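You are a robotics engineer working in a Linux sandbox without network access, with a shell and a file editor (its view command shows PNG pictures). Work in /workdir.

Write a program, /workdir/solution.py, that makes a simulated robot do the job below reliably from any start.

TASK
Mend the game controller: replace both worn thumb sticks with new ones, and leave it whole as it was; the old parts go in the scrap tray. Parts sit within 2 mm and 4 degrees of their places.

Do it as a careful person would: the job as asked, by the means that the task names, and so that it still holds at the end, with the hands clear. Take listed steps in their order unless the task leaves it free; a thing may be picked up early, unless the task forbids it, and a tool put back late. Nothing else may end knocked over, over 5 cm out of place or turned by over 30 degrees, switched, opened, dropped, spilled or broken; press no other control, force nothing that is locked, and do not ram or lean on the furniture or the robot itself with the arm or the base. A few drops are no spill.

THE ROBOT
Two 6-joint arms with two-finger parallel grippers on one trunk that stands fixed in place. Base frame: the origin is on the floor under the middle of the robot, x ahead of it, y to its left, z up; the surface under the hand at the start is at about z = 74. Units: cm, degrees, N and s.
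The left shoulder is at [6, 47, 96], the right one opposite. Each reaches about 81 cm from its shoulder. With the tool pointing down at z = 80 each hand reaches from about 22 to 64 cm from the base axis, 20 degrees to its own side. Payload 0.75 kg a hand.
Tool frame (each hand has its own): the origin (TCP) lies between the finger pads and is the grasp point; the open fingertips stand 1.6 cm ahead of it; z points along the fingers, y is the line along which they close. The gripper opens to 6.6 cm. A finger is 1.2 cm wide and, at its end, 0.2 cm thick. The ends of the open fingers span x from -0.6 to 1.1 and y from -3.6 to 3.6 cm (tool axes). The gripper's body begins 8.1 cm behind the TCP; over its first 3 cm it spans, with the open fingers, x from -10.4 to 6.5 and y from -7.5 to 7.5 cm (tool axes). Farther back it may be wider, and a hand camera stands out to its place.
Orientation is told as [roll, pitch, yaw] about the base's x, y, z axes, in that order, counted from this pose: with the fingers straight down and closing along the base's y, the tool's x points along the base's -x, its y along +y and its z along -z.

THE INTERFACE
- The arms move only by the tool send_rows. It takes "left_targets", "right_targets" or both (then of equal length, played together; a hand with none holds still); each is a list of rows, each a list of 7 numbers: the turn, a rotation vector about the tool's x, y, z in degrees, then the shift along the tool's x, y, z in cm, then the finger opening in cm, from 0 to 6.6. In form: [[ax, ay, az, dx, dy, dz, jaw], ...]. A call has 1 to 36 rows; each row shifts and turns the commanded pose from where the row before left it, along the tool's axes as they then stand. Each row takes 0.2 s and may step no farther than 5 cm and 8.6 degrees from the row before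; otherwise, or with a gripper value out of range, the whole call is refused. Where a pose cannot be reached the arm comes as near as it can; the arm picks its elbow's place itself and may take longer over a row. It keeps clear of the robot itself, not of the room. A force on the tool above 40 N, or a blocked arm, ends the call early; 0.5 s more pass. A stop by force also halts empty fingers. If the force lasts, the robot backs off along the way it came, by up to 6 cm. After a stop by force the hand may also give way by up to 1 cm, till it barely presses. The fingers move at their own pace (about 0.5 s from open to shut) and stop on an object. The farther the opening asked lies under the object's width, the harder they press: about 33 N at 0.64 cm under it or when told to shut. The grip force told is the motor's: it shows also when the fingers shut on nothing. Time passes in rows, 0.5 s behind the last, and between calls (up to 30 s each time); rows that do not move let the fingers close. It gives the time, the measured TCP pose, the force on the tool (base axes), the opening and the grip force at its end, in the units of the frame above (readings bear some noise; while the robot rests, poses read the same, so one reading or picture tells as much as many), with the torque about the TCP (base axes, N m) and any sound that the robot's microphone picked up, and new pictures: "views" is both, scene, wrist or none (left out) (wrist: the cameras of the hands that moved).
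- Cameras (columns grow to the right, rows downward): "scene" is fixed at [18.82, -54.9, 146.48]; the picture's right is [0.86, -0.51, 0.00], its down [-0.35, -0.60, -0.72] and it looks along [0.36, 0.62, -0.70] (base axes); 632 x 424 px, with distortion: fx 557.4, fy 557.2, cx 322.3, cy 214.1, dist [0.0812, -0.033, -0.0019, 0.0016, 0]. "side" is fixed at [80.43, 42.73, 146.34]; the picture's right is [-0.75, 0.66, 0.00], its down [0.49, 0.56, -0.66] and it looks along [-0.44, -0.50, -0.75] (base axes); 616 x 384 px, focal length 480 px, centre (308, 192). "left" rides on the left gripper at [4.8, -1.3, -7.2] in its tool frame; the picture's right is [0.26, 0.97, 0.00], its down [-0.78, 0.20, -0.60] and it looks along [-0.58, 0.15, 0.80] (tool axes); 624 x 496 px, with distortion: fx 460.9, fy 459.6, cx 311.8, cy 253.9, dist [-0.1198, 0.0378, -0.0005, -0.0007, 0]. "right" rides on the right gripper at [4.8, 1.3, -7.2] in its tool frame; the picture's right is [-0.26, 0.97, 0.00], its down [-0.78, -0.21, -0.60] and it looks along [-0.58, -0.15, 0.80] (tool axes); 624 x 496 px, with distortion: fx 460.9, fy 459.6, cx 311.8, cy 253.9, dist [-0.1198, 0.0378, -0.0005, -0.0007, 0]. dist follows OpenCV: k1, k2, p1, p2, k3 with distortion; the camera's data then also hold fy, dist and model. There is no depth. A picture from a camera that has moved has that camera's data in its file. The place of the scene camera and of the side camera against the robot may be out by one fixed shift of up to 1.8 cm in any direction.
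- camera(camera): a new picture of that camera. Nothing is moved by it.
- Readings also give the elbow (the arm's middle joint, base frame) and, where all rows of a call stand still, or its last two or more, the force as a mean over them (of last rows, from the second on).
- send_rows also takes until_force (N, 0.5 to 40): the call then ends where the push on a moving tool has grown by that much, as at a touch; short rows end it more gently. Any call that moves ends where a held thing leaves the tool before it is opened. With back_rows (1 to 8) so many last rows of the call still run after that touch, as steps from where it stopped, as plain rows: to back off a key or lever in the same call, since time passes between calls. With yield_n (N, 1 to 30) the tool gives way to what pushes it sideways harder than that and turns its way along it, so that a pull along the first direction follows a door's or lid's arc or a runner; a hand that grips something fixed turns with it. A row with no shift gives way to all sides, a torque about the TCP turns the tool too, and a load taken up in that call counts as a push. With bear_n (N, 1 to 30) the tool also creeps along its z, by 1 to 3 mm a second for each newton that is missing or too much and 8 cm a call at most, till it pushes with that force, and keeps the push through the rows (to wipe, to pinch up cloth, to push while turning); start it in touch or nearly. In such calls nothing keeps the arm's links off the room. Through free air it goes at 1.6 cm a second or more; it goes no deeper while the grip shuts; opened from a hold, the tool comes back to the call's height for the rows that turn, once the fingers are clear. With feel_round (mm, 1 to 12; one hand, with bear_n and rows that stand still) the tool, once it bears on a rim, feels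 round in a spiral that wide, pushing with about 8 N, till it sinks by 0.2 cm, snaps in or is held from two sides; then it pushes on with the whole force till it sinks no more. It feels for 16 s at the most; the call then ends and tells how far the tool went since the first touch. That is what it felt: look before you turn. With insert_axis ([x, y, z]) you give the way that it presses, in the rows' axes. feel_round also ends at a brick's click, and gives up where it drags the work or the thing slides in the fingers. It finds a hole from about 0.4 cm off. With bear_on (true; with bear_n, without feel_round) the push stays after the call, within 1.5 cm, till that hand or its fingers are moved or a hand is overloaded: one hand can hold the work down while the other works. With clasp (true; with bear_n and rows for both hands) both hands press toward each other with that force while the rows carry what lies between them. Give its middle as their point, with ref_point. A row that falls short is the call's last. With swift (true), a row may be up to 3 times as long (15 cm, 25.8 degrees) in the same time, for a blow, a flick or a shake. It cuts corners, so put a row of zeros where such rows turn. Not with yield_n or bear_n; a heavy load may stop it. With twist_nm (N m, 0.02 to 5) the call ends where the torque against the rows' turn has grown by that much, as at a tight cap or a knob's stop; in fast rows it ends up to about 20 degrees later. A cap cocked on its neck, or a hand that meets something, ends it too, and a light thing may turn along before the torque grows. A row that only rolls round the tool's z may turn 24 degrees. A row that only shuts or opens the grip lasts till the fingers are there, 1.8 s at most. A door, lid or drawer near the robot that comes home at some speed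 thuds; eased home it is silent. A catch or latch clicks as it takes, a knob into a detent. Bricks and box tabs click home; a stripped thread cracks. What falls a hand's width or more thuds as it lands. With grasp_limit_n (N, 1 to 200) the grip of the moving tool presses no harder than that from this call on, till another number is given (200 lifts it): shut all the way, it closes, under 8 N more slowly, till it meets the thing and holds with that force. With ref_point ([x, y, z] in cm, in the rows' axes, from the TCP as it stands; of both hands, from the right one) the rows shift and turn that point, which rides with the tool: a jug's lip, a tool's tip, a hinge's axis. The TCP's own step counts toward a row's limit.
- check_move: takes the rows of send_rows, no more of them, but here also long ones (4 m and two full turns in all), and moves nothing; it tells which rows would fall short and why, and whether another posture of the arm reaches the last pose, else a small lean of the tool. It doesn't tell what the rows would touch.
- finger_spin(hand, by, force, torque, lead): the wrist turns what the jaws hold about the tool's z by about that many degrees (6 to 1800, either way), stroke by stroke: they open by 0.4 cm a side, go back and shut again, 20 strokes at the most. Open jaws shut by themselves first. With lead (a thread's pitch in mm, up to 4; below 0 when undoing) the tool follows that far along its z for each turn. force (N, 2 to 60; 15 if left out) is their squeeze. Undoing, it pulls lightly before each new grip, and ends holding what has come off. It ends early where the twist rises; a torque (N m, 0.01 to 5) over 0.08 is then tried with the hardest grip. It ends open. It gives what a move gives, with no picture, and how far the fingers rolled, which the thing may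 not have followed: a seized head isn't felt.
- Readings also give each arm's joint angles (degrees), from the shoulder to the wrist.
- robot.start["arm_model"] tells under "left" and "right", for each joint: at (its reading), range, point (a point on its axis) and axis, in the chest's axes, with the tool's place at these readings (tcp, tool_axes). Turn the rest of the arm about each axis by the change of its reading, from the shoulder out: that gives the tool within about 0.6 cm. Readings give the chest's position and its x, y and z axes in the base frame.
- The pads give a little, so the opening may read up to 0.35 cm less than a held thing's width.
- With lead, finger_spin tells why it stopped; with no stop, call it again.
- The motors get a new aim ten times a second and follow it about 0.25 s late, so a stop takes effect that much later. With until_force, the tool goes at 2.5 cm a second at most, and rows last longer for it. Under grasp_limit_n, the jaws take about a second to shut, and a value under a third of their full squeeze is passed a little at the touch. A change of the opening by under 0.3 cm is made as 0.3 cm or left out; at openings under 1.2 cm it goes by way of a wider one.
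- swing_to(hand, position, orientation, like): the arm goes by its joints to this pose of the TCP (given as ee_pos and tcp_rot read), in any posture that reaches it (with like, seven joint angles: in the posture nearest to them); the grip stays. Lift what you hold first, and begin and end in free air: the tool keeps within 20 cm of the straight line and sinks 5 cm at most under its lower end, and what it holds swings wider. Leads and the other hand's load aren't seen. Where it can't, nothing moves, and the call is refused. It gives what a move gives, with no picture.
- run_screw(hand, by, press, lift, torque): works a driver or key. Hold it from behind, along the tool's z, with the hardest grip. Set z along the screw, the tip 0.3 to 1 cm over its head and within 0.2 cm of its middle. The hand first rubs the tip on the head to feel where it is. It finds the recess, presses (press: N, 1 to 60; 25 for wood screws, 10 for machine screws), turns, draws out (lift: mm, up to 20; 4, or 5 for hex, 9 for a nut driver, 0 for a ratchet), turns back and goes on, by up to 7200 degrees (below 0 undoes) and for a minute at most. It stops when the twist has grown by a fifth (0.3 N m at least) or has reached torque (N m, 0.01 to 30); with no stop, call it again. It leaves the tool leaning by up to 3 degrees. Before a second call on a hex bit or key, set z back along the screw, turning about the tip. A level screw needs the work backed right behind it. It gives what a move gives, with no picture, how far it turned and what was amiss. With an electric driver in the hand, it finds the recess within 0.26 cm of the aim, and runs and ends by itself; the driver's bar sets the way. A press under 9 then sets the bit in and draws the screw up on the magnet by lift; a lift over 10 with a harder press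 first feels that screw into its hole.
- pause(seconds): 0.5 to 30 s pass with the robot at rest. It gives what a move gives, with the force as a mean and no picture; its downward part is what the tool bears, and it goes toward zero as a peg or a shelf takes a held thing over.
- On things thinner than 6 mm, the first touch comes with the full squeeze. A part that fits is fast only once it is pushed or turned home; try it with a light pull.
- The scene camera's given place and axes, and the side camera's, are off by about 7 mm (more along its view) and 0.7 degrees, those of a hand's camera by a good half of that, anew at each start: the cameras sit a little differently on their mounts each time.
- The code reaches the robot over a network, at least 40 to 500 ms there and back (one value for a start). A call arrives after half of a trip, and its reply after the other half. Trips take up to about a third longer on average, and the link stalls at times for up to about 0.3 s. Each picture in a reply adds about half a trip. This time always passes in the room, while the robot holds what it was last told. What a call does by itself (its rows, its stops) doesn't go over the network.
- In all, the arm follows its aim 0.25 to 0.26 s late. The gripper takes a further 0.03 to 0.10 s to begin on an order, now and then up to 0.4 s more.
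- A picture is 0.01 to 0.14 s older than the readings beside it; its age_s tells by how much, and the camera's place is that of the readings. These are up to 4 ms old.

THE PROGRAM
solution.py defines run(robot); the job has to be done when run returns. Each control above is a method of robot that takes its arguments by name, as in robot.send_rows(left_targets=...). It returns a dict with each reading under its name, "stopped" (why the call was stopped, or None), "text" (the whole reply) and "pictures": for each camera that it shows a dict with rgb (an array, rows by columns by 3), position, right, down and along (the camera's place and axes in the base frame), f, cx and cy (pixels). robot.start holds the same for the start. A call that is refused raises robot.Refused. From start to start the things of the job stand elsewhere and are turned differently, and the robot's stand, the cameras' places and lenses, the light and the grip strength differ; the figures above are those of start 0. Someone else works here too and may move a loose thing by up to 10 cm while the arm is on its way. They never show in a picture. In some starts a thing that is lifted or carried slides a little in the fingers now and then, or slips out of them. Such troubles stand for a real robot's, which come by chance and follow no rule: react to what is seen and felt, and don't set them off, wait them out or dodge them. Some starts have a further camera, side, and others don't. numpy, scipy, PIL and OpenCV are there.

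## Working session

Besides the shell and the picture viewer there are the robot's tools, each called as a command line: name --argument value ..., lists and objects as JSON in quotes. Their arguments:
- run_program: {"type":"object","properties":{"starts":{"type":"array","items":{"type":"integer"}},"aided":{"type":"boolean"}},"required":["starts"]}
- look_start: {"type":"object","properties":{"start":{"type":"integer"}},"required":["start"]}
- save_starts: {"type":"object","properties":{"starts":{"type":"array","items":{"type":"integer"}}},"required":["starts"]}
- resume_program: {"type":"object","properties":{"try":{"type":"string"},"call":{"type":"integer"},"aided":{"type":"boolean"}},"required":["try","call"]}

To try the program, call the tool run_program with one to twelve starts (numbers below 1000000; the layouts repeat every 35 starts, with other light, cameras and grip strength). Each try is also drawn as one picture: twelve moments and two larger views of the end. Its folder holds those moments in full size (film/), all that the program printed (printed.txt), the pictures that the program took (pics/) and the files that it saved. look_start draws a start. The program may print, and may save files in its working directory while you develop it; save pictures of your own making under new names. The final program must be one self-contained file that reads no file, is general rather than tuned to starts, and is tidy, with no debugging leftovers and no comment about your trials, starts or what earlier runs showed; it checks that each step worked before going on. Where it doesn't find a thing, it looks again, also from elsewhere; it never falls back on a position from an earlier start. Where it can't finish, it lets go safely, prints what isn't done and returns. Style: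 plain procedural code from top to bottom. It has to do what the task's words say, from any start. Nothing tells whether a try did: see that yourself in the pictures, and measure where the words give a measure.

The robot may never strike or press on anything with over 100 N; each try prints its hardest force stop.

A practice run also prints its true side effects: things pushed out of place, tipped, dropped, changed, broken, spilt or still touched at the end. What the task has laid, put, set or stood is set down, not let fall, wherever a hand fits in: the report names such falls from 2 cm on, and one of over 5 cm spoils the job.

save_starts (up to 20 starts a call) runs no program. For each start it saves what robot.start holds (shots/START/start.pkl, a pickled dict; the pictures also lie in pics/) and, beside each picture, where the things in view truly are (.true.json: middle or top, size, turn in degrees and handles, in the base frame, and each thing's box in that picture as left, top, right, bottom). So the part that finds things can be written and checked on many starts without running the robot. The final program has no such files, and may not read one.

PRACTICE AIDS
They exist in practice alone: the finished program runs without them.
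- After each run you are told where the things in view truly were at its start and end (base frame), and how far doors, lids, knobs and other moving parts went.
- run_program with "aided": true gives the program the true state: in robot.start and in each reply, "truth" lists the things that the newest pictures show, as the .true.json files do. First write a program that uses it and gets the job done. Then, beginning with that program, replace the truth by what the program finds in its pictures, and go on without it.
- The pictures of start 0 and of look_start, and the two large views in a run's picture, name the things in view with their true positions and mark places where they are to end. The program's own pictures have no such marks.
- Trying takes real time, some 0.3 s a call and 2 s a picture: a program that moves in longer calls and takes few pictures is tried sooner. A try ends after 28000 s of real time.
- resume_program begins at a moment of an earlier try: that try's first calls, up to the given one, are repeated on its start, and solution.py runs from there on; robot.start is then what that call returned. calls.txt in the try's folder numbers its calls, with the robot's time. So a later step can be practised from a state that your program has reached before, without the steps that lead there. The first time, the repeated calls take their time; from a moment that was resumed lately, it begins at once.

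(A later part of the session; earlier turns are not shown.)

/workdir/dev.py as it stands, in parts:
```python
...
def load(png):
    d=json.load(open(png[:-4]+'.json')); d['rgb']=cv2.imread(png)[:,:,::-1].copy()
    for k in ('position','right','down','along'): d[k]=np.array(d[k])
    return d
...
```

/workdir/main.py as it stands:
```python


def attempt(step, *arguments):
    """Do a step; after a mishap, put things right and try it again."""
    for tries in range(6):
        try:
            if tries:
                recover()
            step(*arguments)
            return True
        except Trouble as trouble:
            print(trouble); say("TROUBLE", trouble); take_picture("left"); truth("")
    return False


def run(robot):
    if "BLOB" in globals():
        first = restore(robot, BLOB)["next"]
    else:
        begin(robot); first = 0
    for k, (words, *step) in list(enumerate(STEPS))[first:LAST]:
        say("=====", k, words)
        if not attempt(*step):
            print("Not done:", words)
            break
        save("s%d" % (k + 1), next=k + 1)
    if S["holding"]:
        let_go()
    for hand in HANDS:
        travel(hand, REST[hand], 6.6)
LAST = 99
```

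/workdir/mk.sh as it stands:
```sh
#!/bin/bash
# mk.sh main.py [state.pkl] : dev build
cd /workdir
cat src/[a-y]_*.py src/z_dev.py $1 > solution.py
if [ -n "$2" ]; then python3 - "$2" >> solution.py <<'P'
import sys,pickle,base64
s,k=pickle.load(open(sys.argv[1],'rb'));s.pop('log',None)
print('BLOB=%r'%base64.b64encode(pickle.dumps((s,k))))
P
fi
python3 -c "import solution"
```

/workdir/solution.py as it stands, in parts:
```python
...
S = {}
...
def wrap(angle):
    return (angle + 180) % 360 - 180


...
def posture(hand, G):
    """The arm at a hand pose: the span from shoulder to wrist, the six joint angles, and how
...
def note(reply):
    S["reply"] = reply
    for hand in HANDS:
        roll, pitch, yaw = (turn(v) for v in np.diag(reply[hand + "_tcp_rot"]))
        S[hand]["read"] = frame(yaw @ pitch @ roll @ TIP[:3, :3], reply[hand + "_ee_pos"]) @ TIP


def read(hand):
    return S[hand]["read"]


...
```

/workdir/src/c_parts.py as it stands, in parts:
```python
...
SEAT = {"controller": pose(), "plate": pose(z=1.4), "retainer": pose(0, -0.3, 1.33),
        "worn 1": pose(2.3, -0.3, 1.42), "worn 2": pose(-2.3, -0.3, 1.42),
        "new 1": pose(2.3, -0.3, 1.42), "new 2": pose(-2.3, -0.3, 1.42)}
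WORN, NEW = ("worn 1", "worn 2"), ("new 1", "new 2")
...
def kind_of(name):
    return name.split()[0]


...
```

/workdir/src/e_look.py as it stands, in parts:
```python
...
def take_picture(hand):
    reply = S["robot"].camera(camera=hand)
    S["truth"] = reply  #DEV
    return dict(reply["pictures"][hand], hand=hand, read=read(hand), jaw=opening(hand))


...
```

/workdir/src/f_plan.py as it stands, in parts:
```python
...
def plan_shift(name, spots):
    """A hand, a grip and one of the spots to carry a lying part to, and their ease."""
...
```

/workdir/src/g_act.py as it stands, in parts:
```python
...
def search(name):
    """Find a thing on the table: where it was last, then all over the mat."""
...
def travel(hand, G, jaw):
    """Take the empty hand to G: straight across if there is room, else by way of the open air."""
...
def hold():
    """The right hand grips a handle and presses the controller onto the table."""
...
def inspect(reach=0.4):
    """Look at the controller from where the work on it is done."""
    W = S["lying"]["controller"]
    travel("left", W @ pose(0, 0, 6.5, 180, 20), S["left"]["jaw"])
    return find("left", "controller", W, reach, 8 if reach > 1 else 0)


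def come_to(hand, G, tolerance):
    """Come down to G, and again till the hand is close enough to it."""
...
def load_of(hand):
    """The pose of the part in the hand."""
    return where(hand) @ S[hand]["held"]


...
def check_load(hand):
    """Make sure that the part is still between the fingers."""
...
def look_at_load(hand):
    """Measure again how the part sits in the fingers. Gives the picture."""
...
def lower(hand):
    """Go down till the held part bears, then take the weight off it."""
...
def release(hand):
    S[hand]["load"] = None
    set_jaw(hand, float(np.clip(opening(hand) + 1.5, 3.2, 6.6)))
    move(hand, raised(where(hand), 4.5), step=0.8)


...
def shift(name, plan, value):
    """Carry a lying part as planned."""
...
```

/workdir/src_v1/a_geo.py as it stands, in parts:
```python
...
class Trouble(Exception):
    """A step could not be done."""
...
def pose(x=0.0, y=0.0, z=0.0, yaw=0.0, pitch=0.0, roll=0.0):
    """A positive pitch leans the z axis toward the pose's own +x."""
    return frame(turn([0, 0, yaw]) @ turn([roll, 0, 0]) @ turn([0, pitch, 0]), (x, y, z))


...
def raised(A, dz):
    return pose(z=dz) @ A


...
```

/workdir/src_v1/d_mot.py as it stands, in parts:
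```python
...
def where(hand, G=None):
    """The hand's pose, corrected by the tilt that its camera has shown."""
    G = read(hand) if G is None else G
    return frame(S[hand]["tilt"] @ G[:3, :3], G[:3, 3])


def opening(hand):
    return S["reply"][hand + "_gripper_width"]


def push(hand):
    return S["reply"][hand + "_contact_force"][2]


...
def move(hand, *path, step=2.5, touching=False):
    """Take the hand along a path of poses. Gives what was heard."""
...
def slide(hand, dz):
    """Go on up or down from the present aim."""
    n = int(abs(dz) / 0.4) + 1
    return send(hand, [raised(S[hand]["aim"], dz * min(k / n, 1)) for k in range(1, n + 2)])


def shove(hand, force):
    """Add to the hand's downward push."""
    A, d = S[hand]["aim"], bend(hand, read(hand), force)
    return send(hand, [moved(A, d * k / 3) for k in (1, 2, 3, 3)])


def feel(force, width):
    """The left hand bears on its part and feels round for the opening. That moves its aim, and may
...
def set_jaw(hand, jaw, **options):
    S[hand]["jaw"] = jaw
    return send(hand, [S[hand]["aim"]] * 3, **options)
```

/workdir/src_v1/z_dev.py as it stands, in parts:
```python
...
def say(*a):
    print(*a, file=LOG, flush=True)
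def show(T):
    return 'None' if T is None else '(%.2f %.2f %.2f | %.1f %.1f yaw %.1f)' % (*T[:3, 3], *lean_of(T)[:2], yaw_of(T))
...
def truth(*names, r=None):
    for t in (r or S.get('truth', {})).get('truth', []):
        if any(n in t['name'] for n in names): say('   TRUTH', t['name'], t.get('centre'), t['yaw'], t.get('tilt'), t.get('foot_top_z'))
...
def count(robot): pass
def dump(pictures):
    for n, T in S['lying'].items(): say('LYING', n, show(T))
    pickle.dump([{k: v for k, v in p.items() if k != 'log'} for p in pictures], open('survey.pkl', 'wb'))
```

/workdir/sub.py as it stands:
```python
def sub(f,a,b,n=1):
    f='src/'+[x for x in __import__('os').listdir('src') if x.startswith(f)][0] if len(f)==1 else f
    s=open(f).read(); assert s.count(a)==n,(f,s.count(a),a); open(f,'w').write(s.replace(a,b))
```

View /workdir/runs/033_start189/film.png

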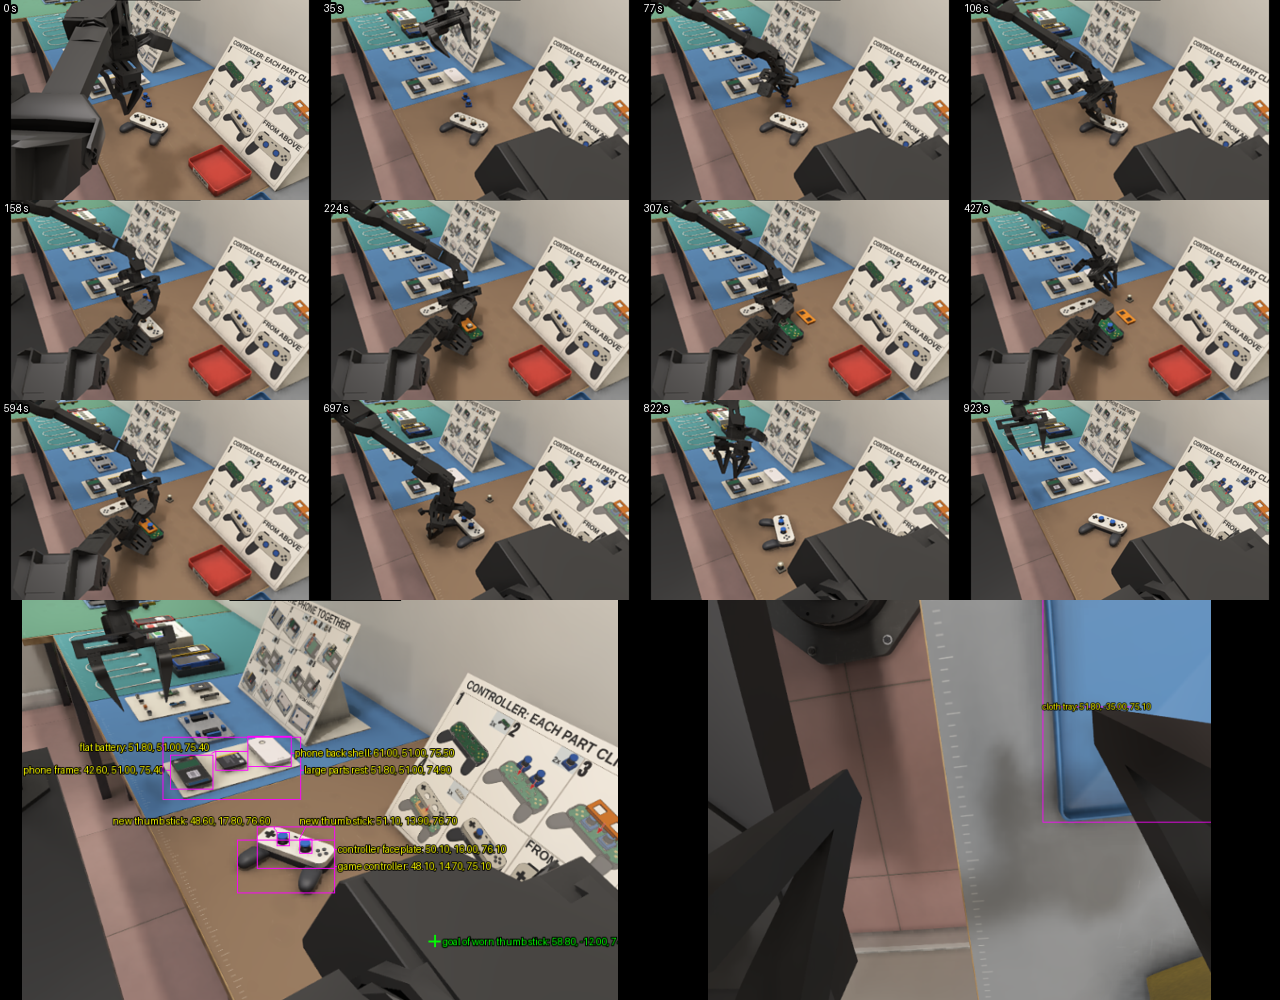

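```bash
cd /workdir && for d in runs/027* runs/029* runs/031* runs/032* runs/033*; do echo -n "$d: "; awk '/^=====/{s=$2} /^  t=.*heard/{match($0,/heard: [a-z, ]*/); printf "%s:%s ", s, substr($0,RSTART+7,RLENGTH-7)}' $d/log.txt; echo; done; sed -n 430,462p runs/033_start189/log.txt | cut -c1-220; sed -n 650,677p runs/033_start189/log.txt | cut -c1-220
```

```text
runs/027_start1: 2:pop 3:pop 4:pop 5:pop 6:snap 7:snap 8:snap stopped in row  9:snap stopped in row  
runs/029_start0: 2:pop 2:pop, pop 2:pop 6:snap 7:snap 8:snap stopped in row  9:snap 
runs/029_start21: 2:pop 3:pop 4:pop 5:pop 6:snap 7:snap 8:snap stopped in row  9:snap 
runs/031_start107: 2:pop 2:pop, pop 3:pop 6:snap stopped in row  7:snap 8:snap 9:snap 
runs/031_start109: 2:pop 3:pop 4:pop 5:pop 6:snap 7:snap stopped in row  8:snap stopped in row  9:snap 
runs/031_start110: 2:pop 3:pop 4:pop 5:pop 6:snap 7:snap stopped in row  8:snap 9:snap 
runs/031_start112: 2:pop 2:pop, pop 2:snap, snap 3:pop, pop 3:snap 4:pop 5:pop 6:snap stopped in row  7:snap 8:snap stopped in row  9:snap 
runs/032_start114: 2:pop 3:pop 3:pop, pop 3:snap, snap 4:pop 5:pop 6:snap 7:snap 8:snap 9:snap 
runs/032_start115: 2:pop 2:pop 2:snap 3:pop 4:pop 5:pop 6:snap 6:pop 7:snap 8:snap 8:pop 9:snap stopped in row  
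runs/032_start116: 2:pop 2:pop 2:pop, pop 6:snap stopped in row  7:snap stopped in row  8:snap stopped in row  9:snap stopped in row  
runs/032_start117: 2:pop 3:pop 4:pop 5:pop 6:snap 7:snap stopped in row  8:snap stopped in row  9:snap 
runs/032_start118: 2:pop 3:pop 4:pop 5:pop 6:snap 
runs/032_start154: 2:pop 3:pop 4:pop 5:pop 6:snap 7:snap 8:snap stopped in row  9:snap stopped in row  
runs/033_start108: 1:pop 2:pop 2:pop 2:snap 3:pop 4:pop 5:snap stopped in row  6:snap stopped in row  7:snap stopped in row  8:snap 
runs/033_start111: 1:pop 2:pop 3:pop 4:pop 5:snap 6:snap 7:snap stopped in row  8:snap 
runs/033_start153: 1:pop 2:pop 2:pop, pop 2:snap, snap 3:pop 4:pop 5:snap stopped in row  6:snap 7:snap stopped in row  8:snap 
runs/033_start189: 1:pop 1:pop 1:snap 2:pop 3:pop 4:pop 5:snap 5:pop 6:snap stopped in row  7:snap stopped in row  7:pop 8:snap 
  see#95 l board 116/132 (49.54 15.06 73.44 | 0.6 -0.1 yaw -91.2) hand in it (2.24 -0.23 2.79 | -10.2 -16.8 yaw 150.1)
   OFF (0.07 -0.07 0.44 | -0.4 -0.1 yaw -0.0)
  t=387.0 l (49.25 12.58 76.50 | -16.3 10.3 yaw 58.7) F [1.5, -0.1, 2.2] jaw 1.69 lag [-0.28  0.42 -0.67]
      miss [ 0.06 -0.15  0.28] sag [-0.12 -0.94  0.78  0.32 -0.73 -0.21]
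  t=388.3 l (49.24 12.66 75.88 | -16.3 10.5 yaw 58.7) F [-8.4, 5.1, 6.7] jaw 1.69 lag [-0.28  0.33 -0.78]
   DOWN (-0.07 -0.06 0.11 | -0.4 0.1 yaw -0.2) 
  t=405.2 l (49.19 12.63 75.82 | -17.7 9.2 yaw 59.7) F [7.7, -6.3, 7.3] jaw 1.69 lag [-0.23  0.37 -0.72] the left tool went since the first touch: [-0.03, 0.03, -0.06]
  see#96 l new 93/94 (49.20 12.62 74.88 | -1.0 -1.1 yaw 89.8) hand in it (-0.01 -0.01 0.94 | 10.2 16.8 yaw -29.8)
   FELT (-0.12 -0.02 0.04 | -1.1 1.5 yaw 1.0) 
   TRUTH game controller [47.4, 14.8, 75.1] -87.0 1 [73.9, 76.2]
   TRUTH new thumb stick [49.6, 12.7, 76.7] 95.0 2 [75.4, 78.0]
   TRUTH new thumb stick [62.2, 38.7, 75.3] -134.0 0 [74.0, 76.5]
   TRUTH controller faceplate [45.4, 32.0, 74.6] -172.0 0 [74.0, 75.3]
  t=407.1 l (49.17 12.65 75.82 | -17.7 9.2 yaw 59.2) F [3.4, -2.3, 10.9] jaw 1.69 lag [-0.6   0.6  -1.28]
   PUSH (-0.11 0.00 0.04 | -1.2 1.6 yaw 0.6) [3.4, -2.3, 10.9] 
  t=408.6 l (49.16 12.66 75.80 | -17.7 9.2 yaw 59.2) F [3.3, -3.1, 17.0] jaw 1.69 lag [-0.85  0.82 -1.89]
   PUSH (-0.10 0.01 0.02 | -1.2 1.6 yaw 0.6) [3.3, -3.1, 17.0] 
  t=410.1 l (49.17 12.64 75.71 | -17.8 9.2 yaw 59.3) F [0.8, -0.7, 17.6] jaw 1.66 lag [-1.12  1.08 -2.43] heard: snap
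   PUSH (-0.12 0.00 -0.07 | -1.2 1.6 yaw 0.7) [0.8, -0.7, 17.6] heard: snap
  see#97 l new 85/90 (49.19 12.63 74.76 | -1.1 -1.3 yaw 89.4) hand in it (-0.01 -0.00 0.94 | 10.2 16.8 yaw -29.8)
   HOME (-0.12 -0.00 -0.07 | -1.2 1.7 yaw 0.7)
   TRUTH game controller [47.3, 14.8, 75.1] -86.0 1 [73.9, 76.2]
   TRUTH new thumb stick [49.5, 12.7, 76.6] 94.0 2 [75.3, 77.9]
   TRUTH new thumb stick [62.2, 38.7, 75.3] -134.0 0 [74.0, 76.5]
   TRUTH controller faceplate [45.4, 32.0, 74.6] -172.0 0 [74.0, 75.3]
  t=412.1 l (49.15 12.67 75.70 | -17.7 9.4 yaw 59.3) F [4.9, -3.5, 4.5] jaw 1.66 lag [-0.08  0.14  0.04]
  t=413.8 l (48.83 13.04 75.40 | -16.9 9.9 yaw 59.2) F [0.9, 0.1, 2.1] jaw 3.17 lag [ 0.23 -0.24  0.33]
  t=415.9 l (48.23 13.48 79.10 | -15.9 11.4 yaw 58.6) F [-0.7, 0.0, -3.1] jaw 3.17 lag [ 1.11 -0.55  2.23] heard: pop
      miss [-0.6   0.44 -0.8 ] sag [-0.12 -0.95  0.78  0.32 -0.72 -0.21]
  t=418.9 l (49.64 15.03 80.19 | -19.3 0.2 yaw 88.7) F [0.2, -0.2, 1.8] jaw 3.17 lag [-0.41  0.19 -0.7 ]
      miss [0.1  0.04 0.26] sag [-0.12 -0.87  0.86  0.32 -0.84 -0.15]
  see#98 l board 161/179 (49.25 14.83 73.54 | 0.4 0.0 yaw -91.6) hand in it (-0.25 0.38 6.65 | 0.4 -19.7 yaw -179.7)
SAVED s6 t 418.9
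   OFF (0.25 0.24 2.35 | 0.9 -0.1 yaw -0.3)
  t=574.9 l (49.09 14.70 77.19 | -20.6 1.4 yaw 87.8) F [-2.4, 1.1, 2.2] jaw 3.59 lag [-0.59  0.63 -0.57]
      miss [-0.02 -0.02 -0.01] sag [-0.22 -1.41  1.87  0.26 -0.76 -0.06]
  t=577.2 l (49.10 14.63 75.05 | -20.8 1.4 yaw 88.0) F [-6.3, 4.6, 7.4] jaw 3.59 lag [-0.6   0.7  -1.09]
   DOWN (0.09 -0.00 -0.05 | -0.3 -0.2 yaw 0.3) 
  t=583.0 l (49.08 14.59 74.94 | -21.6 1.1 yaw 87.7) F [-0.9, 1.3, 3.0] jaw 3.59 lag [-0.58  0.74 -0.98] the left tool went since the first touch: [0.01, 0.01, -0.11] heard: snap stopped in row 4 (left hand): it sank and
  see#146 l retainer 133/166 (49.06 14.63 74.72 | -0.5 0.5 yaw -92.2) hand in it (0.04 0.01 0.22 | 0.1 -21.1 yaw 179.8)
   FELT (0.10 -0.04 -0.19 | -1.0 0.7 yaw 0.1) heard: snap
   TRUTH game controller [47.6, 14.8, 75.1] -87.0 1 [73.9, 76.2]
   TRUTH new thumb stick [49.8, 12.7, 76.7] 94.0 1 [75.4, 78.0]
   TRUTH new thumb stick [49.5, 17.2, 76.6] -86.0 1 [75.3, 77.9]
   TRUTH stick retainer [49.7, 15.0, 75.8] -86.0 1 [75.3, 76.3]
   TRUTH controller faceplate [45.4, 32.0, 74.6] -172.0 0 [74.0, 75.3]
  see#147 l retainer 132/166 (49.06 14.63 74.72 | -0.5 0.5 yaw -92.2) hand in it (0.04 0.01 0.22 | 0.1 -21.1 yaw 179.8)
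   HOME (0.10 -0.04 -0.19 | -1.0 0.8 yaw 0.1)
   TRUTH game controller [47.6, 14.8, 75.1] -87.0 1 [73.9, 76.2]
   TRUTH new thumb stick [49.8, 12.7, 76.7] 94.0 1 [75.4, 78.0]
   TRUTH new thumb stick [49.5, 17.2, 76.6] -87.0 1 [75.3, 77.9]
   TRUTH stick retainer [49.7, 15.0, 75.8] -86.0 1 [75.3, 76.3]
   TRUTH controller faceplate [45.4, 32.0, 74.6] -172.0 0 [74.0, 75.3]
  t=585.3 l (49.09 14.60 74.96 | -21.6 1.1 yaw 87.7) F [-4.1, 2.1, -0.1] jaw 3.59 lag [-0.63  0.3   0.08]
  t=591.4 l (49.24 14.63 74.98 | -21.7 0.8 yaw 87.9) F [1.8, -1.2, -0.1] jaw 4.5 lag [-0.79  0.27  0.06] heard: pop
  t=593.5 l (49.27 14.65 79.53 | -21.8 0.6 yaw 88.1) F [-1.5, -0.2, -4.1] jaw 5.1 lag [-0.13  0.15  1.15]
      miss [0.03 0.02 0.05] sag [-0.22 -1.4   1.84  0.27 -0.74 -0.08]
  t=595.5 l (49.42 14.87 80.16 | -21.4 0.2 yaw 87.5) F [-2.4, -0.3, 2.1] jaw 5.1 lag [-0.74  0.44 -0.56]
      miss [0.05 0.03 0.08] sag [-0.25 -1.35  1.83  0.27 -0.73 -0.17]
  see#148 l board 157/203 157/203 157/203 (49.22 14.92 73.46 | 0.0 0.6 yaw -90.8) hand in it (0.06 0.12 6.70 | 0.7 -21.4 yaw 178.2)
SAVED s8 t 595.5
```

```bash
cd /workdir && grep -n -B9 -A3 "heard: pop" runs/032_start115/log.txt | grep -v "TRUTH game\|TRUTH contr" | tail -26 | cut -c1-200; echo; for d in runs/029* runs/031* runs/032* runs/033*; do echo "$d"; grep -v "TRUTH\|miss\|see#" $d/log.txt | grep -A3 "HOME" | grep "t=" | awk '{print $1,$3,$4,$5,$(NF-9),$(NF-8),$(NF-7),$0}' >/dev/null; done; python3 - <<'E'
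import re,glob,numpy as np
for d in sorted(glob.glob('runs/029*')+glob.glob('runs/03[123]*')):
    L=[l for l in open(d+'/log.txt') if not any(w in l for w in ('TRUTH','miss'))]
    for i,l in enumerate(L):
        if 'HOME' in l:
            hz=re.search(r'hand in it \(([^|]*)',L[i-1]).group(1).split()[2]; kind=L[i-1].split()[2]
            T=[x for x in L[i+1:i+8] if x.startswith('  t=')][:3]
            P=[np.array(re.search(r'l \(([^|]*)',x).group(1).split(),float) for x in T]
            F=re.search(r'F \[(.*?)\]',T[0]).group(1); jaw=re.search(r'jaw (\S+)',T[1]).group(1); t=[float(x.split()[0][2:]) for x in T]
            print(d[9:],kind[:3],hz,'F',F,'jaw',jaw,'dt %.1f'%(t[1]-t[0]),'open',np.round(P[1]-P[0],2),'rise',np.round(P[2]-P[0],2),'POP' if 'pop' in ''.join(T) else '')
E
```

```text
291-  see#67 l board 79/81 (43.09 6.97 74.88 | -0.8 -0.4 yaw -102.1) hand in it (-2.21 -0.29 2.32 | -0.4 -19.8 yaw 179.3)
292-  t=236.6 l (43.18 9.25 77.22 | -20.1 4.5 yaw 77.2) F [1.0, -0.6, -4.4] jaw 1.69 lag [0.13 0.04 0.62]
--
365-  see#80 l new 94/99 (42.31 4.98 76.14 | -2.0 -1.7 yaw -101.5) hand in it (0.11 0.00 0.98 | -0.8 -19.6 yaw 179.8)
366-   HOME (-0.07 0.09 -0.05 | 2.0 -1.6 yaw 0.8)
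368-   TRUTH new thumb stick [41.6, 4.3, 76.6] -103.0 2 [75.3, 77.9]
369-   TRUTH new thumb stick [35.3, 19.7, 75.3] 4.0 0 [74.0, 76.5]
370-   TRUTH stick retainer [40.7, 29.7, 74.4] -167.0 0 [74.0, 74.8]
372-  t=308.3 l (42.23 4.90 77.11 | -21.0 3.1 yaw 77.9) F [7.2, -6.6, 3.0] jaw 1.67 lag [ 0.    0.27 -0.38]
373-  t=309.7 l (41.84 5.23 76.82 | -20.2 3.9 yaw 77.8) F [4.9, -4.0, 2.4] jaw 3.19 lag [ 0.4  -0.06 -0.09]
374:  t=311.7 l (41.28 5.68 80.56 | -19.3 5.2 yaw 78.0) F [-0.8, 0.5, -3.8] jaw 3.19 lag [ 1.14 -0.59  1.92] heard: pop
375-      miss [-0.56  0.45 -0.76] sag [ 0.22 -0.34  0.36 -0.44 -0.53  0.6 ]
376-  t=313.6 l (42.87 7.14 81.37 | -19.6 4.3 yaw 77.6) F [-0.7, 0.7, -4.1] jaw 3.19 lag [ 0.68 -0.15  1.06]
377-      miss [-0.11  0.03  0.09] sag [ 0.21 -0.26  0.26 -0.35 -0.57  0.5 ]
--
515-   PUSH (-0.03 0.06 0.01 | -0.1 -0.9 yaw 0.9) [1.7, -3.1, 15.9] heard: snap
516-  see#115 l retainer 136/168 (42.90 7.01 76.09 | 0.3 -0.3 yaw -101.7) hand in it (0.03 0.01 0.24 | 0.1 -20.9 yaw -180.0)
517-   HOME (-0.03 0.06 0.01 | -0.2 -0.8 yaw 0.9)
519-   TRUTH new thumb stick [41.8, 4.1, 76.7] -105.0 2 [75.4, 78.0]
520-   TRUTH new thumb stick [42.9, 8.6, 76.6] 76.0 1 [75.3, 77.9]
521-   TRUTH stick retainer [42.3, 6.3, 75.8] -103.0 2 [75.3, 76.3]
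523-  t=430.8 l (42.89 6.97 76.32 | -20.2 3.9 yaw 78.4) F [6.1, -4.2, 5.2] jaw 3.61 lag [ 0.34  0.46 -0.72]
524:  t=432.2 l (42.98 7.08 76.36 | -20.2 4.0 yaw 78.2) F [2.5, -0.3, 4.2] jaw 5.13 lag [ 0.24  0.35 -0.76] heard: pop
525-  t=434.2 l (42.47 7.35 80.26 | -19.3 5.6 yaw 77.1) F [-0.1, 0.4, -3.6] jaw 5.1 lag [ 1.41 -0.23  1.42]
526-      miss [-0.52  0.27 -0.6 ] sag [ 0.51  0.27 -0.34 -0.15 -0.25  0.17]
527-  t=436.0 l (43.05 6.82 81.40 | -18.5 3.4 yaw 77.5) F [-0.2, 0.9, -3.7] jaw 5.1 lag [ 0.8  -0.04  0.68]

runs/029_start0
runs/029_start21
runs/031_start107
runs/031_start109
runs/031_start110
runs/031_start112
runs/032_start114
runs/032_start115
runs/032_start116
runs/032_start117
runs/032_start118
runs/032_start154
runs/033_start108
runs/033_start111
runs/033_start153
runs/033_start189
start0 new 0.80 F -2.0, 1.9, 1.8 jaw 3.24 dt 1.5 open [-0.05  0.04 -0.01] rise [-0.11  0.07  4.42] 
start0 new 0.85 F -1.9, 2.9, 2.0 jaw 3.24 dt 1.4 open [ 0.01  0.04 -0.01] rise [-0.09  0.14  4.32] 
start0 ret 0.32 F 1.7, -1.1, 1.9 jaw 5.08 dt 1.4 open [ 0.24  0.15 -0.01] rise [0.28 0.19 4.51] 
start0 pla 0.30 F 0.0, 3.2, 2.4 jaw 6.59 dt 1.4 open [ 0.03 -0.57  0.12] rise [ 0.5 -1.3  5.3] 
start21 new 0.71 F 4.4, -4.8, 8.3 jaw 3.2 dt 1.4 open [-0.26  0.38 -0.39] rise [-0.57  1.08  3.05] 
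start21 new 0.80 F -1.0, 1.3, 2.4 jaw 3.25 dt 1.4 open [-0.06 -0.14 -0.01] rise [-0.18 -0.15  4.08] 
start21 ret 0.26 F 1.6, -2.2, 0.6 jaw 4.49 dt 6.0 open [0.14 0.06 0.02] rise [0.11 0.1  4.53] 
start21 pla 0.43 F 1.2, 0.8, 3.8 jaw 6.6 dt 1.4 open [-0.22 -0.14 -0.12] rise [-0.39  0.    3.99] 
start107 new 0.90 F 1.2, -1.1, 1.9 jaw 3.15 dt 1.5 open [ 0.02 -0.04  0.02] rise [0.06 0.08 4.37] 
start107 new 0.99 F -1.9, 2.9, 5.3 jaw 3.2 dt 1.6 open [ 0.16 -0.13  0.02] rise [ 0.51 -0.24  4.48] 
start107 ret 0.37 F 4.4, -1.6, 2.3 jaw 5.1 dt 1.5 open [-0.12 -0.03 -0.05] rise [-0.32 -0.07  4.23] 
start107 pla 0.47 F -1.6, 2.5, 4.9 jaw 6.6 dt 1.5 open [ 0.09 -0.07  0.07] rise [ 0.36 -0.2   4.87] 
start109 new 0.76 F 2.4, -2.3, 6.3 jaw 3.25 dt 1.9 open [ 0.    0.06 -0.02] rise [-0.37  0.59  3.59] 
start109 new 0.88 F 1.6, -0.1, 2.5 jaw 3.19 dt 1.5 open [ 0.06 -0.02 -0.01] rise [0.22 0.17 4.25] 
start109 ret 0.20 F 2.1, -1.4, 2.5 jaw 5.08 dt 1.9 open [0.33 0.16 0.07] rise [0.59 0.19 4.54] 
start109 pla 0.53 F 4.9, -4.2, 3.1 jaw 6.61 dt 2.2 open [-0.04  0.05  0.  ] rise [-0.5   0.07  4.05] 
start110 new 0.91 F 4.6, -5.8, 6.0 jaw 3.17 dt 2.2 open [0.   0.   0.01] rise [-0.5   0.54  3.86] 
start110 new 0.91 F -1.0, 0.2, 1.1 jaw 3.17 dt 1.3 open [-0.01  0.01  0.01] rise [0.03 0.07 4.44] 
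start110 ret 0.23 F -1.7, 2.5, 3.7 jaw 4.49 dt 6.3 open [ 0.13 -0.01  0.03] rise [0.08 0.05 4.46] 
start110 pla 0.37 F 4.9, -3.7, 4.6 jaw 6.6 dt 2.2 open [ 0.05 -0.01  0.  ] rise [-0.03  0.28  4.12] 
start112 new 0.88 F -1.5, 1.0, -0.7 jaw 3.23 dt 1.9 open [ 0.   -0.03  0.03] rise [ 0.1  -0.02  4.6 ] 
start112 new 0.91 F 7.3, -4.0, 6.8 jaw 3.2 dt 2.2 open [-0.01  0.02  0.  ] rise [-0.73  0.28  3.89] 
start112 ret 0.76 F 2.4, -2.0, -1.1 jaw 5.08 dt 1.7 open [ 0.03  0.13 -0.21] rise [-0.06  0.3   4.26] 
start112 pla 0.43 F 2.5, -2.1, 5.9 jaw 6.6 dt 2.6 open [ 0.    0.03 -0.01] rise [-0.14  0.26  4.03] 
start114 new 0.78 F 0.5, 2.0, 3.2 jaw 3.24 dt 1.4 open [ 0.12 -0.17  0.05] rise [ 0.29 -0.33  4.46] 
start114 new 0.84 F -3.9, 5.5, 3.4 jaw 3.24 dt 1.4 open [ 0.25 -0.14  0.06] rise [ 0.59 -0.42  4.79] 
start114 ret 0.38 F 1.9, -1.6, 3.8 jaw 5.1 dt 1.4 open [ 0.03  0.05 -0.03] rise [0.02 0.06 4.59] 
start114 pla 0.39 F -2.4, 2.0, 0.1 jaw 6.59 dt 1.6 open [-0.1  -0.13 -0.05] rise [-0.12 -0.29  4.76] 
start115 new 0.98 F 7.2, -6.6, 3.0 jaw 3.19 dt 1.4 open [-0.39  0.33 -0.29] rise [-0.95  0.78  3.45] POP
start115 new 1.09 F 4.6, -3.5, 1.8 jaw 3.26 dt 1.4 open [-0.26  0.05 -0.11] rise [-0.6   0.31  3.93] 
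start115 ret 0.24 F 6.1, -4.2, 5.2 jaw 5.13 dt 1.4 open [0.09 0.11 0.04] rise [-0.42  0.38  3.94] POP
start115 pla 0.37 F 4.9, -2.7, 1.3 jaw 6.6 dt 1.4 open [ 0.16 -0.06 -0.01] rise [0.21 0.   4.69] 
start116 new 0.90 F 3.7, -4.3, 1.3 jaw 3.18 dt 1.4 open [ 0.03  0.02 -0.01] rise [0.03 0.04 4.43] 
start116 new 0.88 F 5.4, -5.6, 2.4 jaw 3.18 dt 1.4 open [ 0.04 -0.02 -0.07] rise [0.01 0.   4.41] 
start116 ret 0.15 F 2.0, -2.0, 0.6 jaw 4.48 dt 6.1 open [0.16 0.   0.  ] rise [0.31 0.02 4.62] 
start116 pla 0.51 F -1.6, 3.0, -0.1 jaw 6.6 dt 1.4 open [-0.05  0.03  0.02] rise [ 0.05 -0.04  4.58] 
start117 new 0.95 F 2.2, -2.2, 3.6 jaw 3.18 dt 2.0 open [ 0.05 -0.05  0.03] rise [-0.52  0.46  3.91] 
start117 new 0.88 F -0.8, 0.0, 1.9 jaw 3.18 dt 1.4 open [ 0.01  0.1  -0.06] rise [0.11 0.26 4.46] 
start117 ret 0.29 F 0.0, 0.3, 0.9 jaw 5.09 dt 1.5 open [0.03 0.03 0.  ] rise [0.19 0.01 4.53] 
start117 pla 0.52 F -0.7, 1.6, 1.8 jaw 6.59 dt 1.9 open [ 0.01 -0.05  0.04] rise [ 0.22 -0.08  4.47] 
start118 new 0.81 F 1.0, -2.9, 2.6 jaw 3.25 dt 1.4 open [-0.42  0.34 -0.37] rise [-0.76  0.78  3.53] Traceback (most recent call last):
  File "<stdin>", line 10, in <module>
IndexError: list index out of range
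```

```bash
cd /workdir && cat > t23.py <<'E'
import pickle,glob,numpy as np,sys
from solution import *
import solution
for d in sorted(glob.glob('runs/033*')+glob.glob('runs/032_start11[456]')):
    f=sorted(glob.glob(d+'/s*[0-9].pkl'),key=lambda s:int(s.split('/s')[-1][:-4]))[3]
    s,k=pickle.load(open(f,'rb'))
    X=[];Y=[];TW=[]
    for e in s['log']:
        h=e['h'];r=e['r']
        if h!='left' or r['stopped']: continue
        note(dict(r)) if S.update(left={},right={}) is None else 0
        G=read(h);sp,an,tw=posture(h,G)
        F=np.array(r[h+'_contact_force']);M=np.array(r[h+'_ft_torque'])
        tcp=np.array(r[h+'_ee_pos'])
        Mt=M+np.cross((tcp-G[:3,3])/100,F)
        tau=tw[:3].T@Mt+np.degrees(tw[3:]).T@F/100
        X.append(tau);Y.append(wrap(posture(h,e['aim'])[1]-an));TW.append(tw)
    X=np.array(X);Y=np.array(Y);R=[]
    out=[]
    for j in range(6):
        A=np.c_[X[:,j],np.ones(len(X))];c=np.linalg.lstsq(A,Y[:,j],rcond=None)[0];res=Y[:,j]-A@c;R.append(res)
        out.append('%.2f %+.2f s%.2f/%.2f'%(*c,res.std(),Y[:,j].std()))
    R=np.array(R).T
    print(d[5:],len(X),' | '.join(out),'xyz',np.array([t@r for t,r in zip(TW,R)])[:,3:].std(0))
E
python3 t23.py
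```

```text
032_start114 75 0.12 +0.18 s0.18/0.19 | -0.48 -0.28 s0.58/0.85 | -0.20 +0.13 s0.33/0.46 | 0.77 +0.00 s0.43/0.44 | -0.09 -0.25 s0.26/0.29 | -1.81 +0.05 s0.31/0.32 xyz [0.27 0.2  0.56]
032_start115 71 0.07 +0.18 s0.36/0.36 | -0.43 -0.41 s0.62/0.92 | -0.20 +0.45 s0.36/0.48 | 0.22 -0.08 s0.32/0.32 | -0.07 -0.37 s0.29/0.31 | -3.30 +0.20 s0.52/0.56 xyz [0.27 0.21 0.52]
032_start116 89 -0.18 -0.19 s0.22/0.23 | -0.39 +0.10 s0.59/0.80 | -0.13 -0.49 s0.53/0.57 | -0.26 +0.72 s0.49/0.49 | -0.14 +0.13 s0.38/0.43 | -1.71 -0.51 s0.48/0.49 xyz [0.25 0.24 0.61]
033_start108 81 0.03 +0.06 s0.21/0.21 | -0.37 -0.34 s0.68/0.85 | -0.22 +0.26 s0.43/0.58 | 0.61 +0.25 s0.33/0.35 | -0.07 -0.30 s0.30/0.32 | -2.74 -0.07 s0.28/0.33 xyz [0.25 0.23 0.67]
033_start111 85 -0.05 +0.06 s0.22/0.22 | -0.41 -0.32 s0.42/0.75 | -0.17 +0.34 s0.28/0.35 | 0.07 -0.42 s0.32/0.32 | -0.11 -0.26 s0.23/0.26 | -3.81 +0.27 s0.31/0.43 xyz [0.2  0.21 0.37]
033_start153 112 -0.01 +0.01 s1.58/1.58 | -0.41 -0.02 s3.12/3.19 | -0.12 +0.00 s1.43/1.44 | -0.29 -0.04 s1.33/1.33 | -0.23 -0.53 s3.48/3.49 | -20.37 +0.89 s8.95/9.04 xyz [1.56 1.56 1.63]
033_start189 108 -0.10 -0.16 s0.98/0.98 | -0.28 -0.02 s3.58/3.61 | -0.16 +0.65 s0.70/0.75 | -0.94 +0.23 s2.86/2.86 | -0.48 -1.21 s4.67/4.71 | -18.51 -0.01 s6.68/6.76 xyz [1.79 1.16 2.58]
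```

```bash
cd /workdir && sed -n 596,652p runs/033_start189/log.txt | grep -v TRUTH | cut -c1-170
```

```text
===== 7 put the retainer on
  t=534.8 r (45.79 8.37 74.75 | 21.1 -35.3 yaw 16.9) F [-7.0, -8.7, 21.1] jaw 2.99 lag [-1.05 -2.17 -4.8 ]
FIT retainer (0.00 0.00 0.35 | -0.0 -20.0 yaw 180.0) 1.3065987969248076
  t=537.1 l (58.31 17.64 78.31 | -19.2 0.5 yaw 88.3) F [-3.9, 1.1, 2.4] jaw 5.04 lag [-0.43  0.17 -0.21]
      miss [ 0.14  0.14 -0.23] sag [-0.22 -1.11  1.2   0.5  -0.44 -0.29]
  see#129 l retainer 185/185 (57.96 17.42 73.29 | 0.9 0.4 yaw -92.1) hand in it (-0.31 0.30 5.01 | 0.6 -20.1 yaw -179.7)
  t=540.0 l (58.23 17.05 76.15 | -19.4 0.8 yaw 88.1) F [1.6, -1.4, 2.9] jaw 5.04 lag [-0.63  0.6  -0.6 ]
      miss [ 0.27 -0.36  0.31] sag [-0.22 -1.11  1.2   0.5  -0.44 -0.29]
  t=542.6 l (58.10 17.23 75.99 | -19.5 0.8 yaw 87.8) F [1.7, -1.0, 2.5] jaw 5.04 lag [-0.64  0.6  -0.6 ]
      miss [ 0.14 -0.18  0.15] sag [-0.22 -1.11  1.2   0.5  -0.44 -0.29]
  see#130 l retainer 177/181 (57.96 17.36 73.29 | 0.9 0.8 yaw -92.3) hand in it (0.08 0.11 2.70 | 0.8 -20.3 yaw 179.9)
  t=545.5 l (57.71 17.32 73.54 | -19.0 1.9 yaw 87.7) F [-11.1, 4.0, 2.5] jaw 5.04 lag [-0.14  0.46 -0.23]
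      miss [-0.26 -0.03 -0.1 ] sag [-0.22 -1.11  1.2   0.5  -0.44 -0.29]
  t=548.0 l (57.89 17.36 73.57 | -18.7 1.9 yaw 87.8) F [-9.9, 4.7, 2.7] jaw 5.04 lag [-0.19  0.43 -0.21]
      miss [-0.08  0.01 -0.07] sag [-0.22 -1.11  1.2   0.5  -0.44 -0.29]
  t=549.5 l (58.00 17.22 73.64 | -19.2 1.6 yaw 87.6) F [-9.1, 3.0, 1.1] jaw 3.59 lag [-0.3   0.58 -0.28]
   GRASPED retainer 3.59 (0.13 0.04 0.35 | -0.0 -20.1 yaw 179.8)
  see#131 l retainer 142/166 (57.99 17.25 73.40 | 0.4 0.9 yaw -92.4) hand in it (0.03 0.01 0.24 | 0.0 -19.7 yaw 179.8)
  t=552.0 l (58.09 17.23 78.10 | -18.9 1.9 yaw 88.1) F [3.8, -1.9, -3.7] jaw 3.59 lag [0.1  0.06 1.48]
      miss [ 0.09  0.01 -0.23] sag [-0.21 -1.39  1.6   0.39 -0.7  -0.02]
  t=553.9 l (49.49 14.55 78.62 | -19.7 0.1 yaw 87.6) F [8.6, -4.8, -3.3] jaw 3.59 lag [-0.63  0.05  0.87]
      miss [ 0.36 -0.12  0.29] sag [-0.22 -1.41  1.87  0.26 -0.76 -0.06]
  see#132 l retainer 151/166 (49.50 14.57 78.43 | -0.4 -1.7 yaw -92.1) hand in it (0.02 0.00 0.19 | -1.0 -19.4 yaw -180.0)
  see#133 l board 29/47 30/44 30/41 (49.49 14.80 73.42 | -0.3 -0.5 yaw -92.0) hand in it (0.27 0.05 5.21 | 0.1 -19.4 yaw 179.7)
   OFF (0.25 0.36 3.68 | 1.3 -0.1 yaw -0.1)
  t=557.0 l (49.11 14.63 77.28 | -20.0 1.0 yaw 87.6) F [0.3, -0.9, 2.4] jaw 3.59 lag [-0.64  0.64 -0.68]
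      miss [-0.07 -0.16  0.24] sag [-0.22 -1.41  1.87  0.26 -0.76 -0.06]
  see#134 l retainer 153/166 (49.11 14.65 77.09 | -0.7 -1.0 yaw -92.3) hand in it (0.02 -0.00 0.18 | -1.2 -19.3 yaw -179.9)
  see#135 l board 42/49 (49.41 14.67 73.56 | -0.9 -0.6 yaw -92.4) hand in it (0.12 -0.25 3.71 | -0.8 -19.1 yaw -179.9)
   OFF (0.10 0.05 2.20 | 0.3 0.3 yaw 0.1)
  t=559.9 l (48.93 14.53 77.28 | -20.5 1.1 yaw 87.3) F [1.2, -1.5, 3.1] jaw 3.59 lag [-0.52  0.72 -0.67]
      miss [-0.16 -0.16  0.11] sag [-0.22 -1.41  1.87  0.26 -0.76 -0.06]
  see#136 l retainer 153/166 (48.94 14.55 77.09 | -1.2 -0.8 yaw -92.6) hand in it (0.02 -0.00 0.19 | -1.0 -19.3 yaw -179.9)
  see#137 l board 45/52 (49.39 14.66 73.59 | -1.6 -0.5 yaw -92.4) hand in it (0.24 -0.42 3.69 | -0.8 -19.0 yaw 179.8)
   OFF (0.22 -0.12 2.17 | 0.3 0.4 yaw -0.2)
  t=563.1 l (48.94 14.77 77.10 | -20.8 1.5 yaw 87.5) F [-2.5, 1.5, 2.2] jaw 3.59 lag [-0.45  0.56 -0.51]
      miss [-0.15  0.08 -0.11] sag [-0.22 -1.41  1.87  0.26 -0.76 -0.06]
  see#138 l retainer 152/166 (48.93 14.79 76.90 | -1.5 -0.0 yaw -92.5) hand in it (0.02 0.00 0.20 | -0.7 -19.4 yaw -180.0)
  see#139 l board 44/51 (49.40 14.49 73.74 | -1.4 -1.0 yaw -92.6) hand in it (-0.18 -0.42 3.37 | -1.6 -19.5 yaw -179.7)
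   OFF (-0.20 -0.12 1.84 | -1.0 -0.1 yaw 0.1)
  t=566.0 l (49.19 14.54 77.57 | -21.2 0.3 yaw 87.2) F [0.9, -1.0, 2.9] jaw 3.59 lag [-0.64  0.58 -0.78]
      miss [0.11 0.02 0.21] sag [-0.22 -1.41  1.87  0.26 -0.76 -0.06]
  see#140 l retainer 153/166 (49.20 14.55 77.38 | -1.9 -1.6 yaw -92.5) hand in it (0.02 0.00 0.19 | -0.9 -19.3 yaw -180.0)
  see#141 l board 45/52 (49.39 14.66 73.66 | -1.8 -0.6 yaw -92.4) hand in it (0.25 -0.15 3.91 | -0.0 -19.4 yaw 179.8)
   OFF (0.23 0.15 2.39 | 1.0 -0.1 yaw -0.1)
  t=569.0 l (48.91 14.75 76.99 | -20.8 1.7 yaw 87.6) F [-4.7, 2.4, 2.7] jaw 3.59 lag [-0.42  0.54 -0.38]
      miss [-0.17  0.05 -0.29] sag [-0.22 -1.41  1.87  0.26 -0.76 -0.06]
  see#142 l retainer 151/166 (48.91 14.77 76.79 | -1.5 0.1 yaw -92.4) hand in it (0.02 0.00 0.20 | -0.8 -19.4 yaw -180.0)
  see#143 l board 47/54 (49.41 14.59 73.71 | -1.3 -0.7 yaw -92.4) hand in it (-0.07 -0.46 3.28 | -1.5 -19.6 yaw -179.8)
   OFF (-0.09 -0.17 1.75 | -0.8 -0.2 yaw 0.0)
  t=571.9 l (49.31 14.51 77.46 | -20.7 0.5 yaw 87.2) F [0.1, -1.8, 2.4] jaw 3.59 lag [-0.71  0.66 -0.65]
      miss [ 0.22 -0.1   0.12] sag [-0.22 -1.41  1.87  0.26 -0.76 -0.06]
  see#144 l retainer 152/166 (49.32 14.53 77.27 | -1.4 -1.4 yaw -92.5) hand in it (0.02 -0.00 0.19 | -1.0 -19.4 yaw -179.9)
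  see#145 l board 49/54 (49.42 14.69 73.58 | -1.3 -0.5 yaw -92.3) hand in it (0.27 -0.07 3.87 | -0.2 -19.4 yaw 179.6)
   OFF (0.25 0.24 2.35 | 0.9 -0.1 yaw -0.3)
  t=574.9 l (49.09 14.70 77.19 | -20.6 1.4 yaw 87.8) F [-2.4, 1.1, 2.2] jaw 3.59 lag [-0.59  0.63 -0.57]
      miss [-0.02 -0.02 -0.01] sag [-0.22 -1.41  1.87  0.26 -0.76 -0.06]
```

```bash
cd /workdir && cat sub.py && python3 - <<'E'
from sub import sub
sub('d','''def read(hand):''','''def listen(reply):
    """What the microphone picked up. Each snap is a part that has caught, each pop one that has come loose."""
    heard = "".join(line for line in reply["text"].splitlines() if "heard" in line)
    S["caught"] += heard.count("snap") - heard.count("pop")
    return heard


def read(hand):''')
sub('d','''        heard += "".join(line for line in reply["text"].splitlines() if "heard" in line)
''','''        heard += listen(reply)
''')
sub('e','''    S["truth"] = reply  #DEV
''','''    if listen(reply): say("HEARD AT PICTURE", reply["text"])  #DEV
''')
sub('e','''    if listen(reply): say("HEARD AT PICTURE", reply["text"])  #DEV
''','''    listen(reply)
    S["truth"] = reply  #DEV
    if "heard" in reply["text"]: say("HEARD AT PICTURE", reply["text"])  #DEV
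''')
sub('g','''    heard = move(hand, ends[0], step=0.8) + move(hand, ends[1], step=2)
    check_load(hand)
    if "stopped" in heard:
        raise Trouble(f"the {hand} hand was stopped while it carried the {name}")
''','''    for G, step in zip(ends, (0.8, 2)):
        heard = move(hand, G, step=step)
        check_load(hand)
        if "stopped" in heard:
            raise Trouble(f"the {hand} hand was stopped while it carried the {name}")
''')
sub('g','''def release(hand):
    S[hand]["load"] = None
    set_jaw(hand, float(np.clip(opening(hand) + 1.5, 3.2, 6.6)))
    move(hand, raised(where(hand), 4.5), step=0.8)
''','''def release(hand, least=3.2):
    """Open the fingers and lift them straight off. The short first lift shows where the hand drifts to."""
    G = where(hand)
    S[hand]["load"] = None
    set_jaw(hand, float(np.clip(opening(hand) + 1.5, least, 6.6)))
    move(hand, raised(G, 0.8), step=0.4)
    move(hand, raised(G, 1.2), raised(G, 4.5), step=0.8)
''')
sub('h','''def press_in(name, seat):''','''# The height of a fitted part's top, and the opening with which the fingertips press on it.
TOP = {"new": (2.39, 0), "retainer": (0.8, 3.0), "plate": (1.1, 4.4)}


def press_home(caught):
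    """Push harder till so many parts have caught, then ease off. Gives whether they have."""
    for _ in range(9):
        if S["caught"] < caught and push("left") < 32:
            shove("left", 4)
            say("   PUSH", S["reply"]["left_contact_force"], S["caught"])  #DEV
    shove("left", 2 - push("left"))
    return S["caught"] >= caught


def make_fast():
    """If a fitted part was heard to come loose again, press on one after the other till it has caught."""
    for name in (*NEW, "plate" if "plate" in S["fitted"] else "retainer"):
        if name in S["fitted"] and S["caught"] < len(S["fitted"]):
            hold()
            top, jaw = TOP[kind_of(name)]
            S["left"]["jaw"] = 4.4
            G = inspect() @ SEAT[name] @ pose(0.45 * (name in NEW), 0, top + 0.2, 180, 20)
            say("AGAIN", name)  #DEV
            travel("left", raised(G, 2), jaw)
            come_to("left", raised(G, 0.4), 0.25)
            lower("left")
            press_home(len(S["fitted"]))
            take_picture("left"); truth("face", "retain", "new", "game")  #DEV
            move("left", raised(G, 3), step=0.8)
    if S["caught"] < len(S["fitted"]):
        print("A part was heard to come loose, and no snap was heard when all were pressed again.")
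    S["caught"] = len(S["fitted"])


def press_in(name, seat):''')
sub('h','''    heard = slide("left", -off[2, 3] - 0.3)
    say("   DOWN", show(inv(W @ seat) @ load_of("left")), heard)  #DEV
    for _ in range(3):
        if "snap" in heard:
            break
        heard = feel(10, 3)
        look_at_load("left")
        off = inv(W @ seat) @ load_of("left")
        say("   FELT", show(off), heard[-60:]); truth("face", "retain", "new", "game")  #DEV
        if off[2, 3] < 0.5:
            break
    pushes = 0
    while pushes < 9 and push("left") < 32 and "snap" not in heard:
        pushes += 1
        heard = shove("left", 4)
        say("   PUSH", show(inv(W @ seat) @ load_of("left")), S["reply"]["left_contact_force"], heard)  #DEV
    look_at_load("left"); say("   HOME", show(inv(W @ seat) @ load_of("left"))); truth("face", "retain", "new", "game")  #DEV
    shove("left", 2 - push("left"))
    return "snap" in heard
''','''    caught = S["caught"] + 1
    slide("left", -off[2, 3] - 0.3)
    say("   DOWN", show(inv(W @ seat) @ load_of("left")))  #DEV
    for _ in range(3):
        if S["caught"] >= caught:
            break
        feel(10, 3)
        look_at_load("left")
        off = inv(W @ seat) @ load_of("left")
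        say("   FELT", show(off), S["caught"]); truth("face", "retain", "new", "game")  #DEV
        if off[2, 3] < 0.5:
            break
    return press_home(caught)
''')
sub('h','''    if name in S["fitted"]:
        return
    W = S["lying"]["controller"]
    if name in NEW:''','''    if name in S["fitted"]:
        return make_fast()
    W = S["lying"]["controller"]
    if name in NEW:''')
sub('h','''    release("left")
    inspect()
''','''    release("left", 4.8)
    say("   HOME", show(inv(W @ seat) @ where("left")))  #DEV
    inspect()
    truth("face", "retain", "new", "game")  #DEV
    make_fast()
''')
sub('h','''holding=False,
             far=''','''holding=False,
             caught=4, far=''')
sub('h','''    """Lay the controller where it was found."""
    if S["holding"]:''','''    """Lay the controller where it was found."""
    make_fast()
    if S["holding"]:''')
sub('h','''        shift("controller", *plan_shift("controller", [home]))
''','''        shift("controller", *plan_shift("controller", [home]))
    if S["caught"] < len(S["fitted"]):
        raise Trouble("a part of the controller came loose")
''')
sub('h','''    S["fitted"].remove(name)
    S["lying"][name] = spot
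''','''    S["fitted"].remove(name)
    S["caught"] = int(np.clip(S["caught"], 0, len(S["fitted"])))
    S["lying"][name] = spot
''')
E
grep -n "t=41[0-9]\|t=59[0-9]" runs/033_start189/log.txt | cut -c1-60; grep -n " 41[0-9]\.\| 59[0-9]\." runs/033_start189/calls.txt | cut -c1-120
```

```text
def sub(f,a,b,n=1):
    f='src/'+[x for x in __import__('os').listdir('src') if x.startswith(f)][0] if len(f)==1 else f
    s=open(f).read(); assert s.count(a)==n,(f,s.count(a),a); open(f,'w').write(s.replace(a,b))
447:  t=410.1 l (49.17 12.64 75.71 | -17.8 9.2 yaw 59.3) F [
455:  t=412.1 l (49.15 12.67 75.70 | -17.7 9.4 yaw 59.3) F [
456:  t=413.8 l (48.83 13.04 75.40 | -16.9 9.9 yaw 59.2) F [
457:  t=415.9 l (48.23 13.48 79.10 | -15.9 11.4 yaw 58.6) F 
459:  t=418.9 l (49.64 15.03 80.19 | -19.3 0.2 yaw 88.7) F [
671:  t=591.4 l (49.24 14.63 74.98 | -21.7 0.8 yaw 87.9) F [
672:  t=593.5 l (49.27 14.65 79.53 | -21.8 0.6 yaw 88.1) F [
674:  t=595.5 l (49.42 14.87 80.16 | -21.4 0.2 yaw 87.5) F [
679:  t=597.5 r (45.77 8.54 74.75 | 20.8 -35.6 yaw 17.1) F [
233:233 410.1 s send_rows
234:234 410.3 s camera
235:235 412.1 s send_rows
236:236 413.8 s send_rows
237:237 415.9 s send_rows
238:238 418.9 s send_rows
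239:239 419.1 s camera
329:329 591.4 s send_rows
330:330 593.5 s send_rows
331:331 595.5 s send_rows
332:332 595.7 s camera
333:333 597.5 s send_rows
```

```bash
cd /workdir && python3 - <<'E'
import pickle
s,k=pickle.load(open('runs/033_start189/s8.pkl','rb'));s['caught']=1;k['next']=7;pickle.dump((s,k),open('tmp8.pkl','wb'))
E
sed 's/^LAST = 99/LAST = 9/' main.py > m2.py && ./mk.sh m2.py tmp8.pkl
```

```text
(no output)
```

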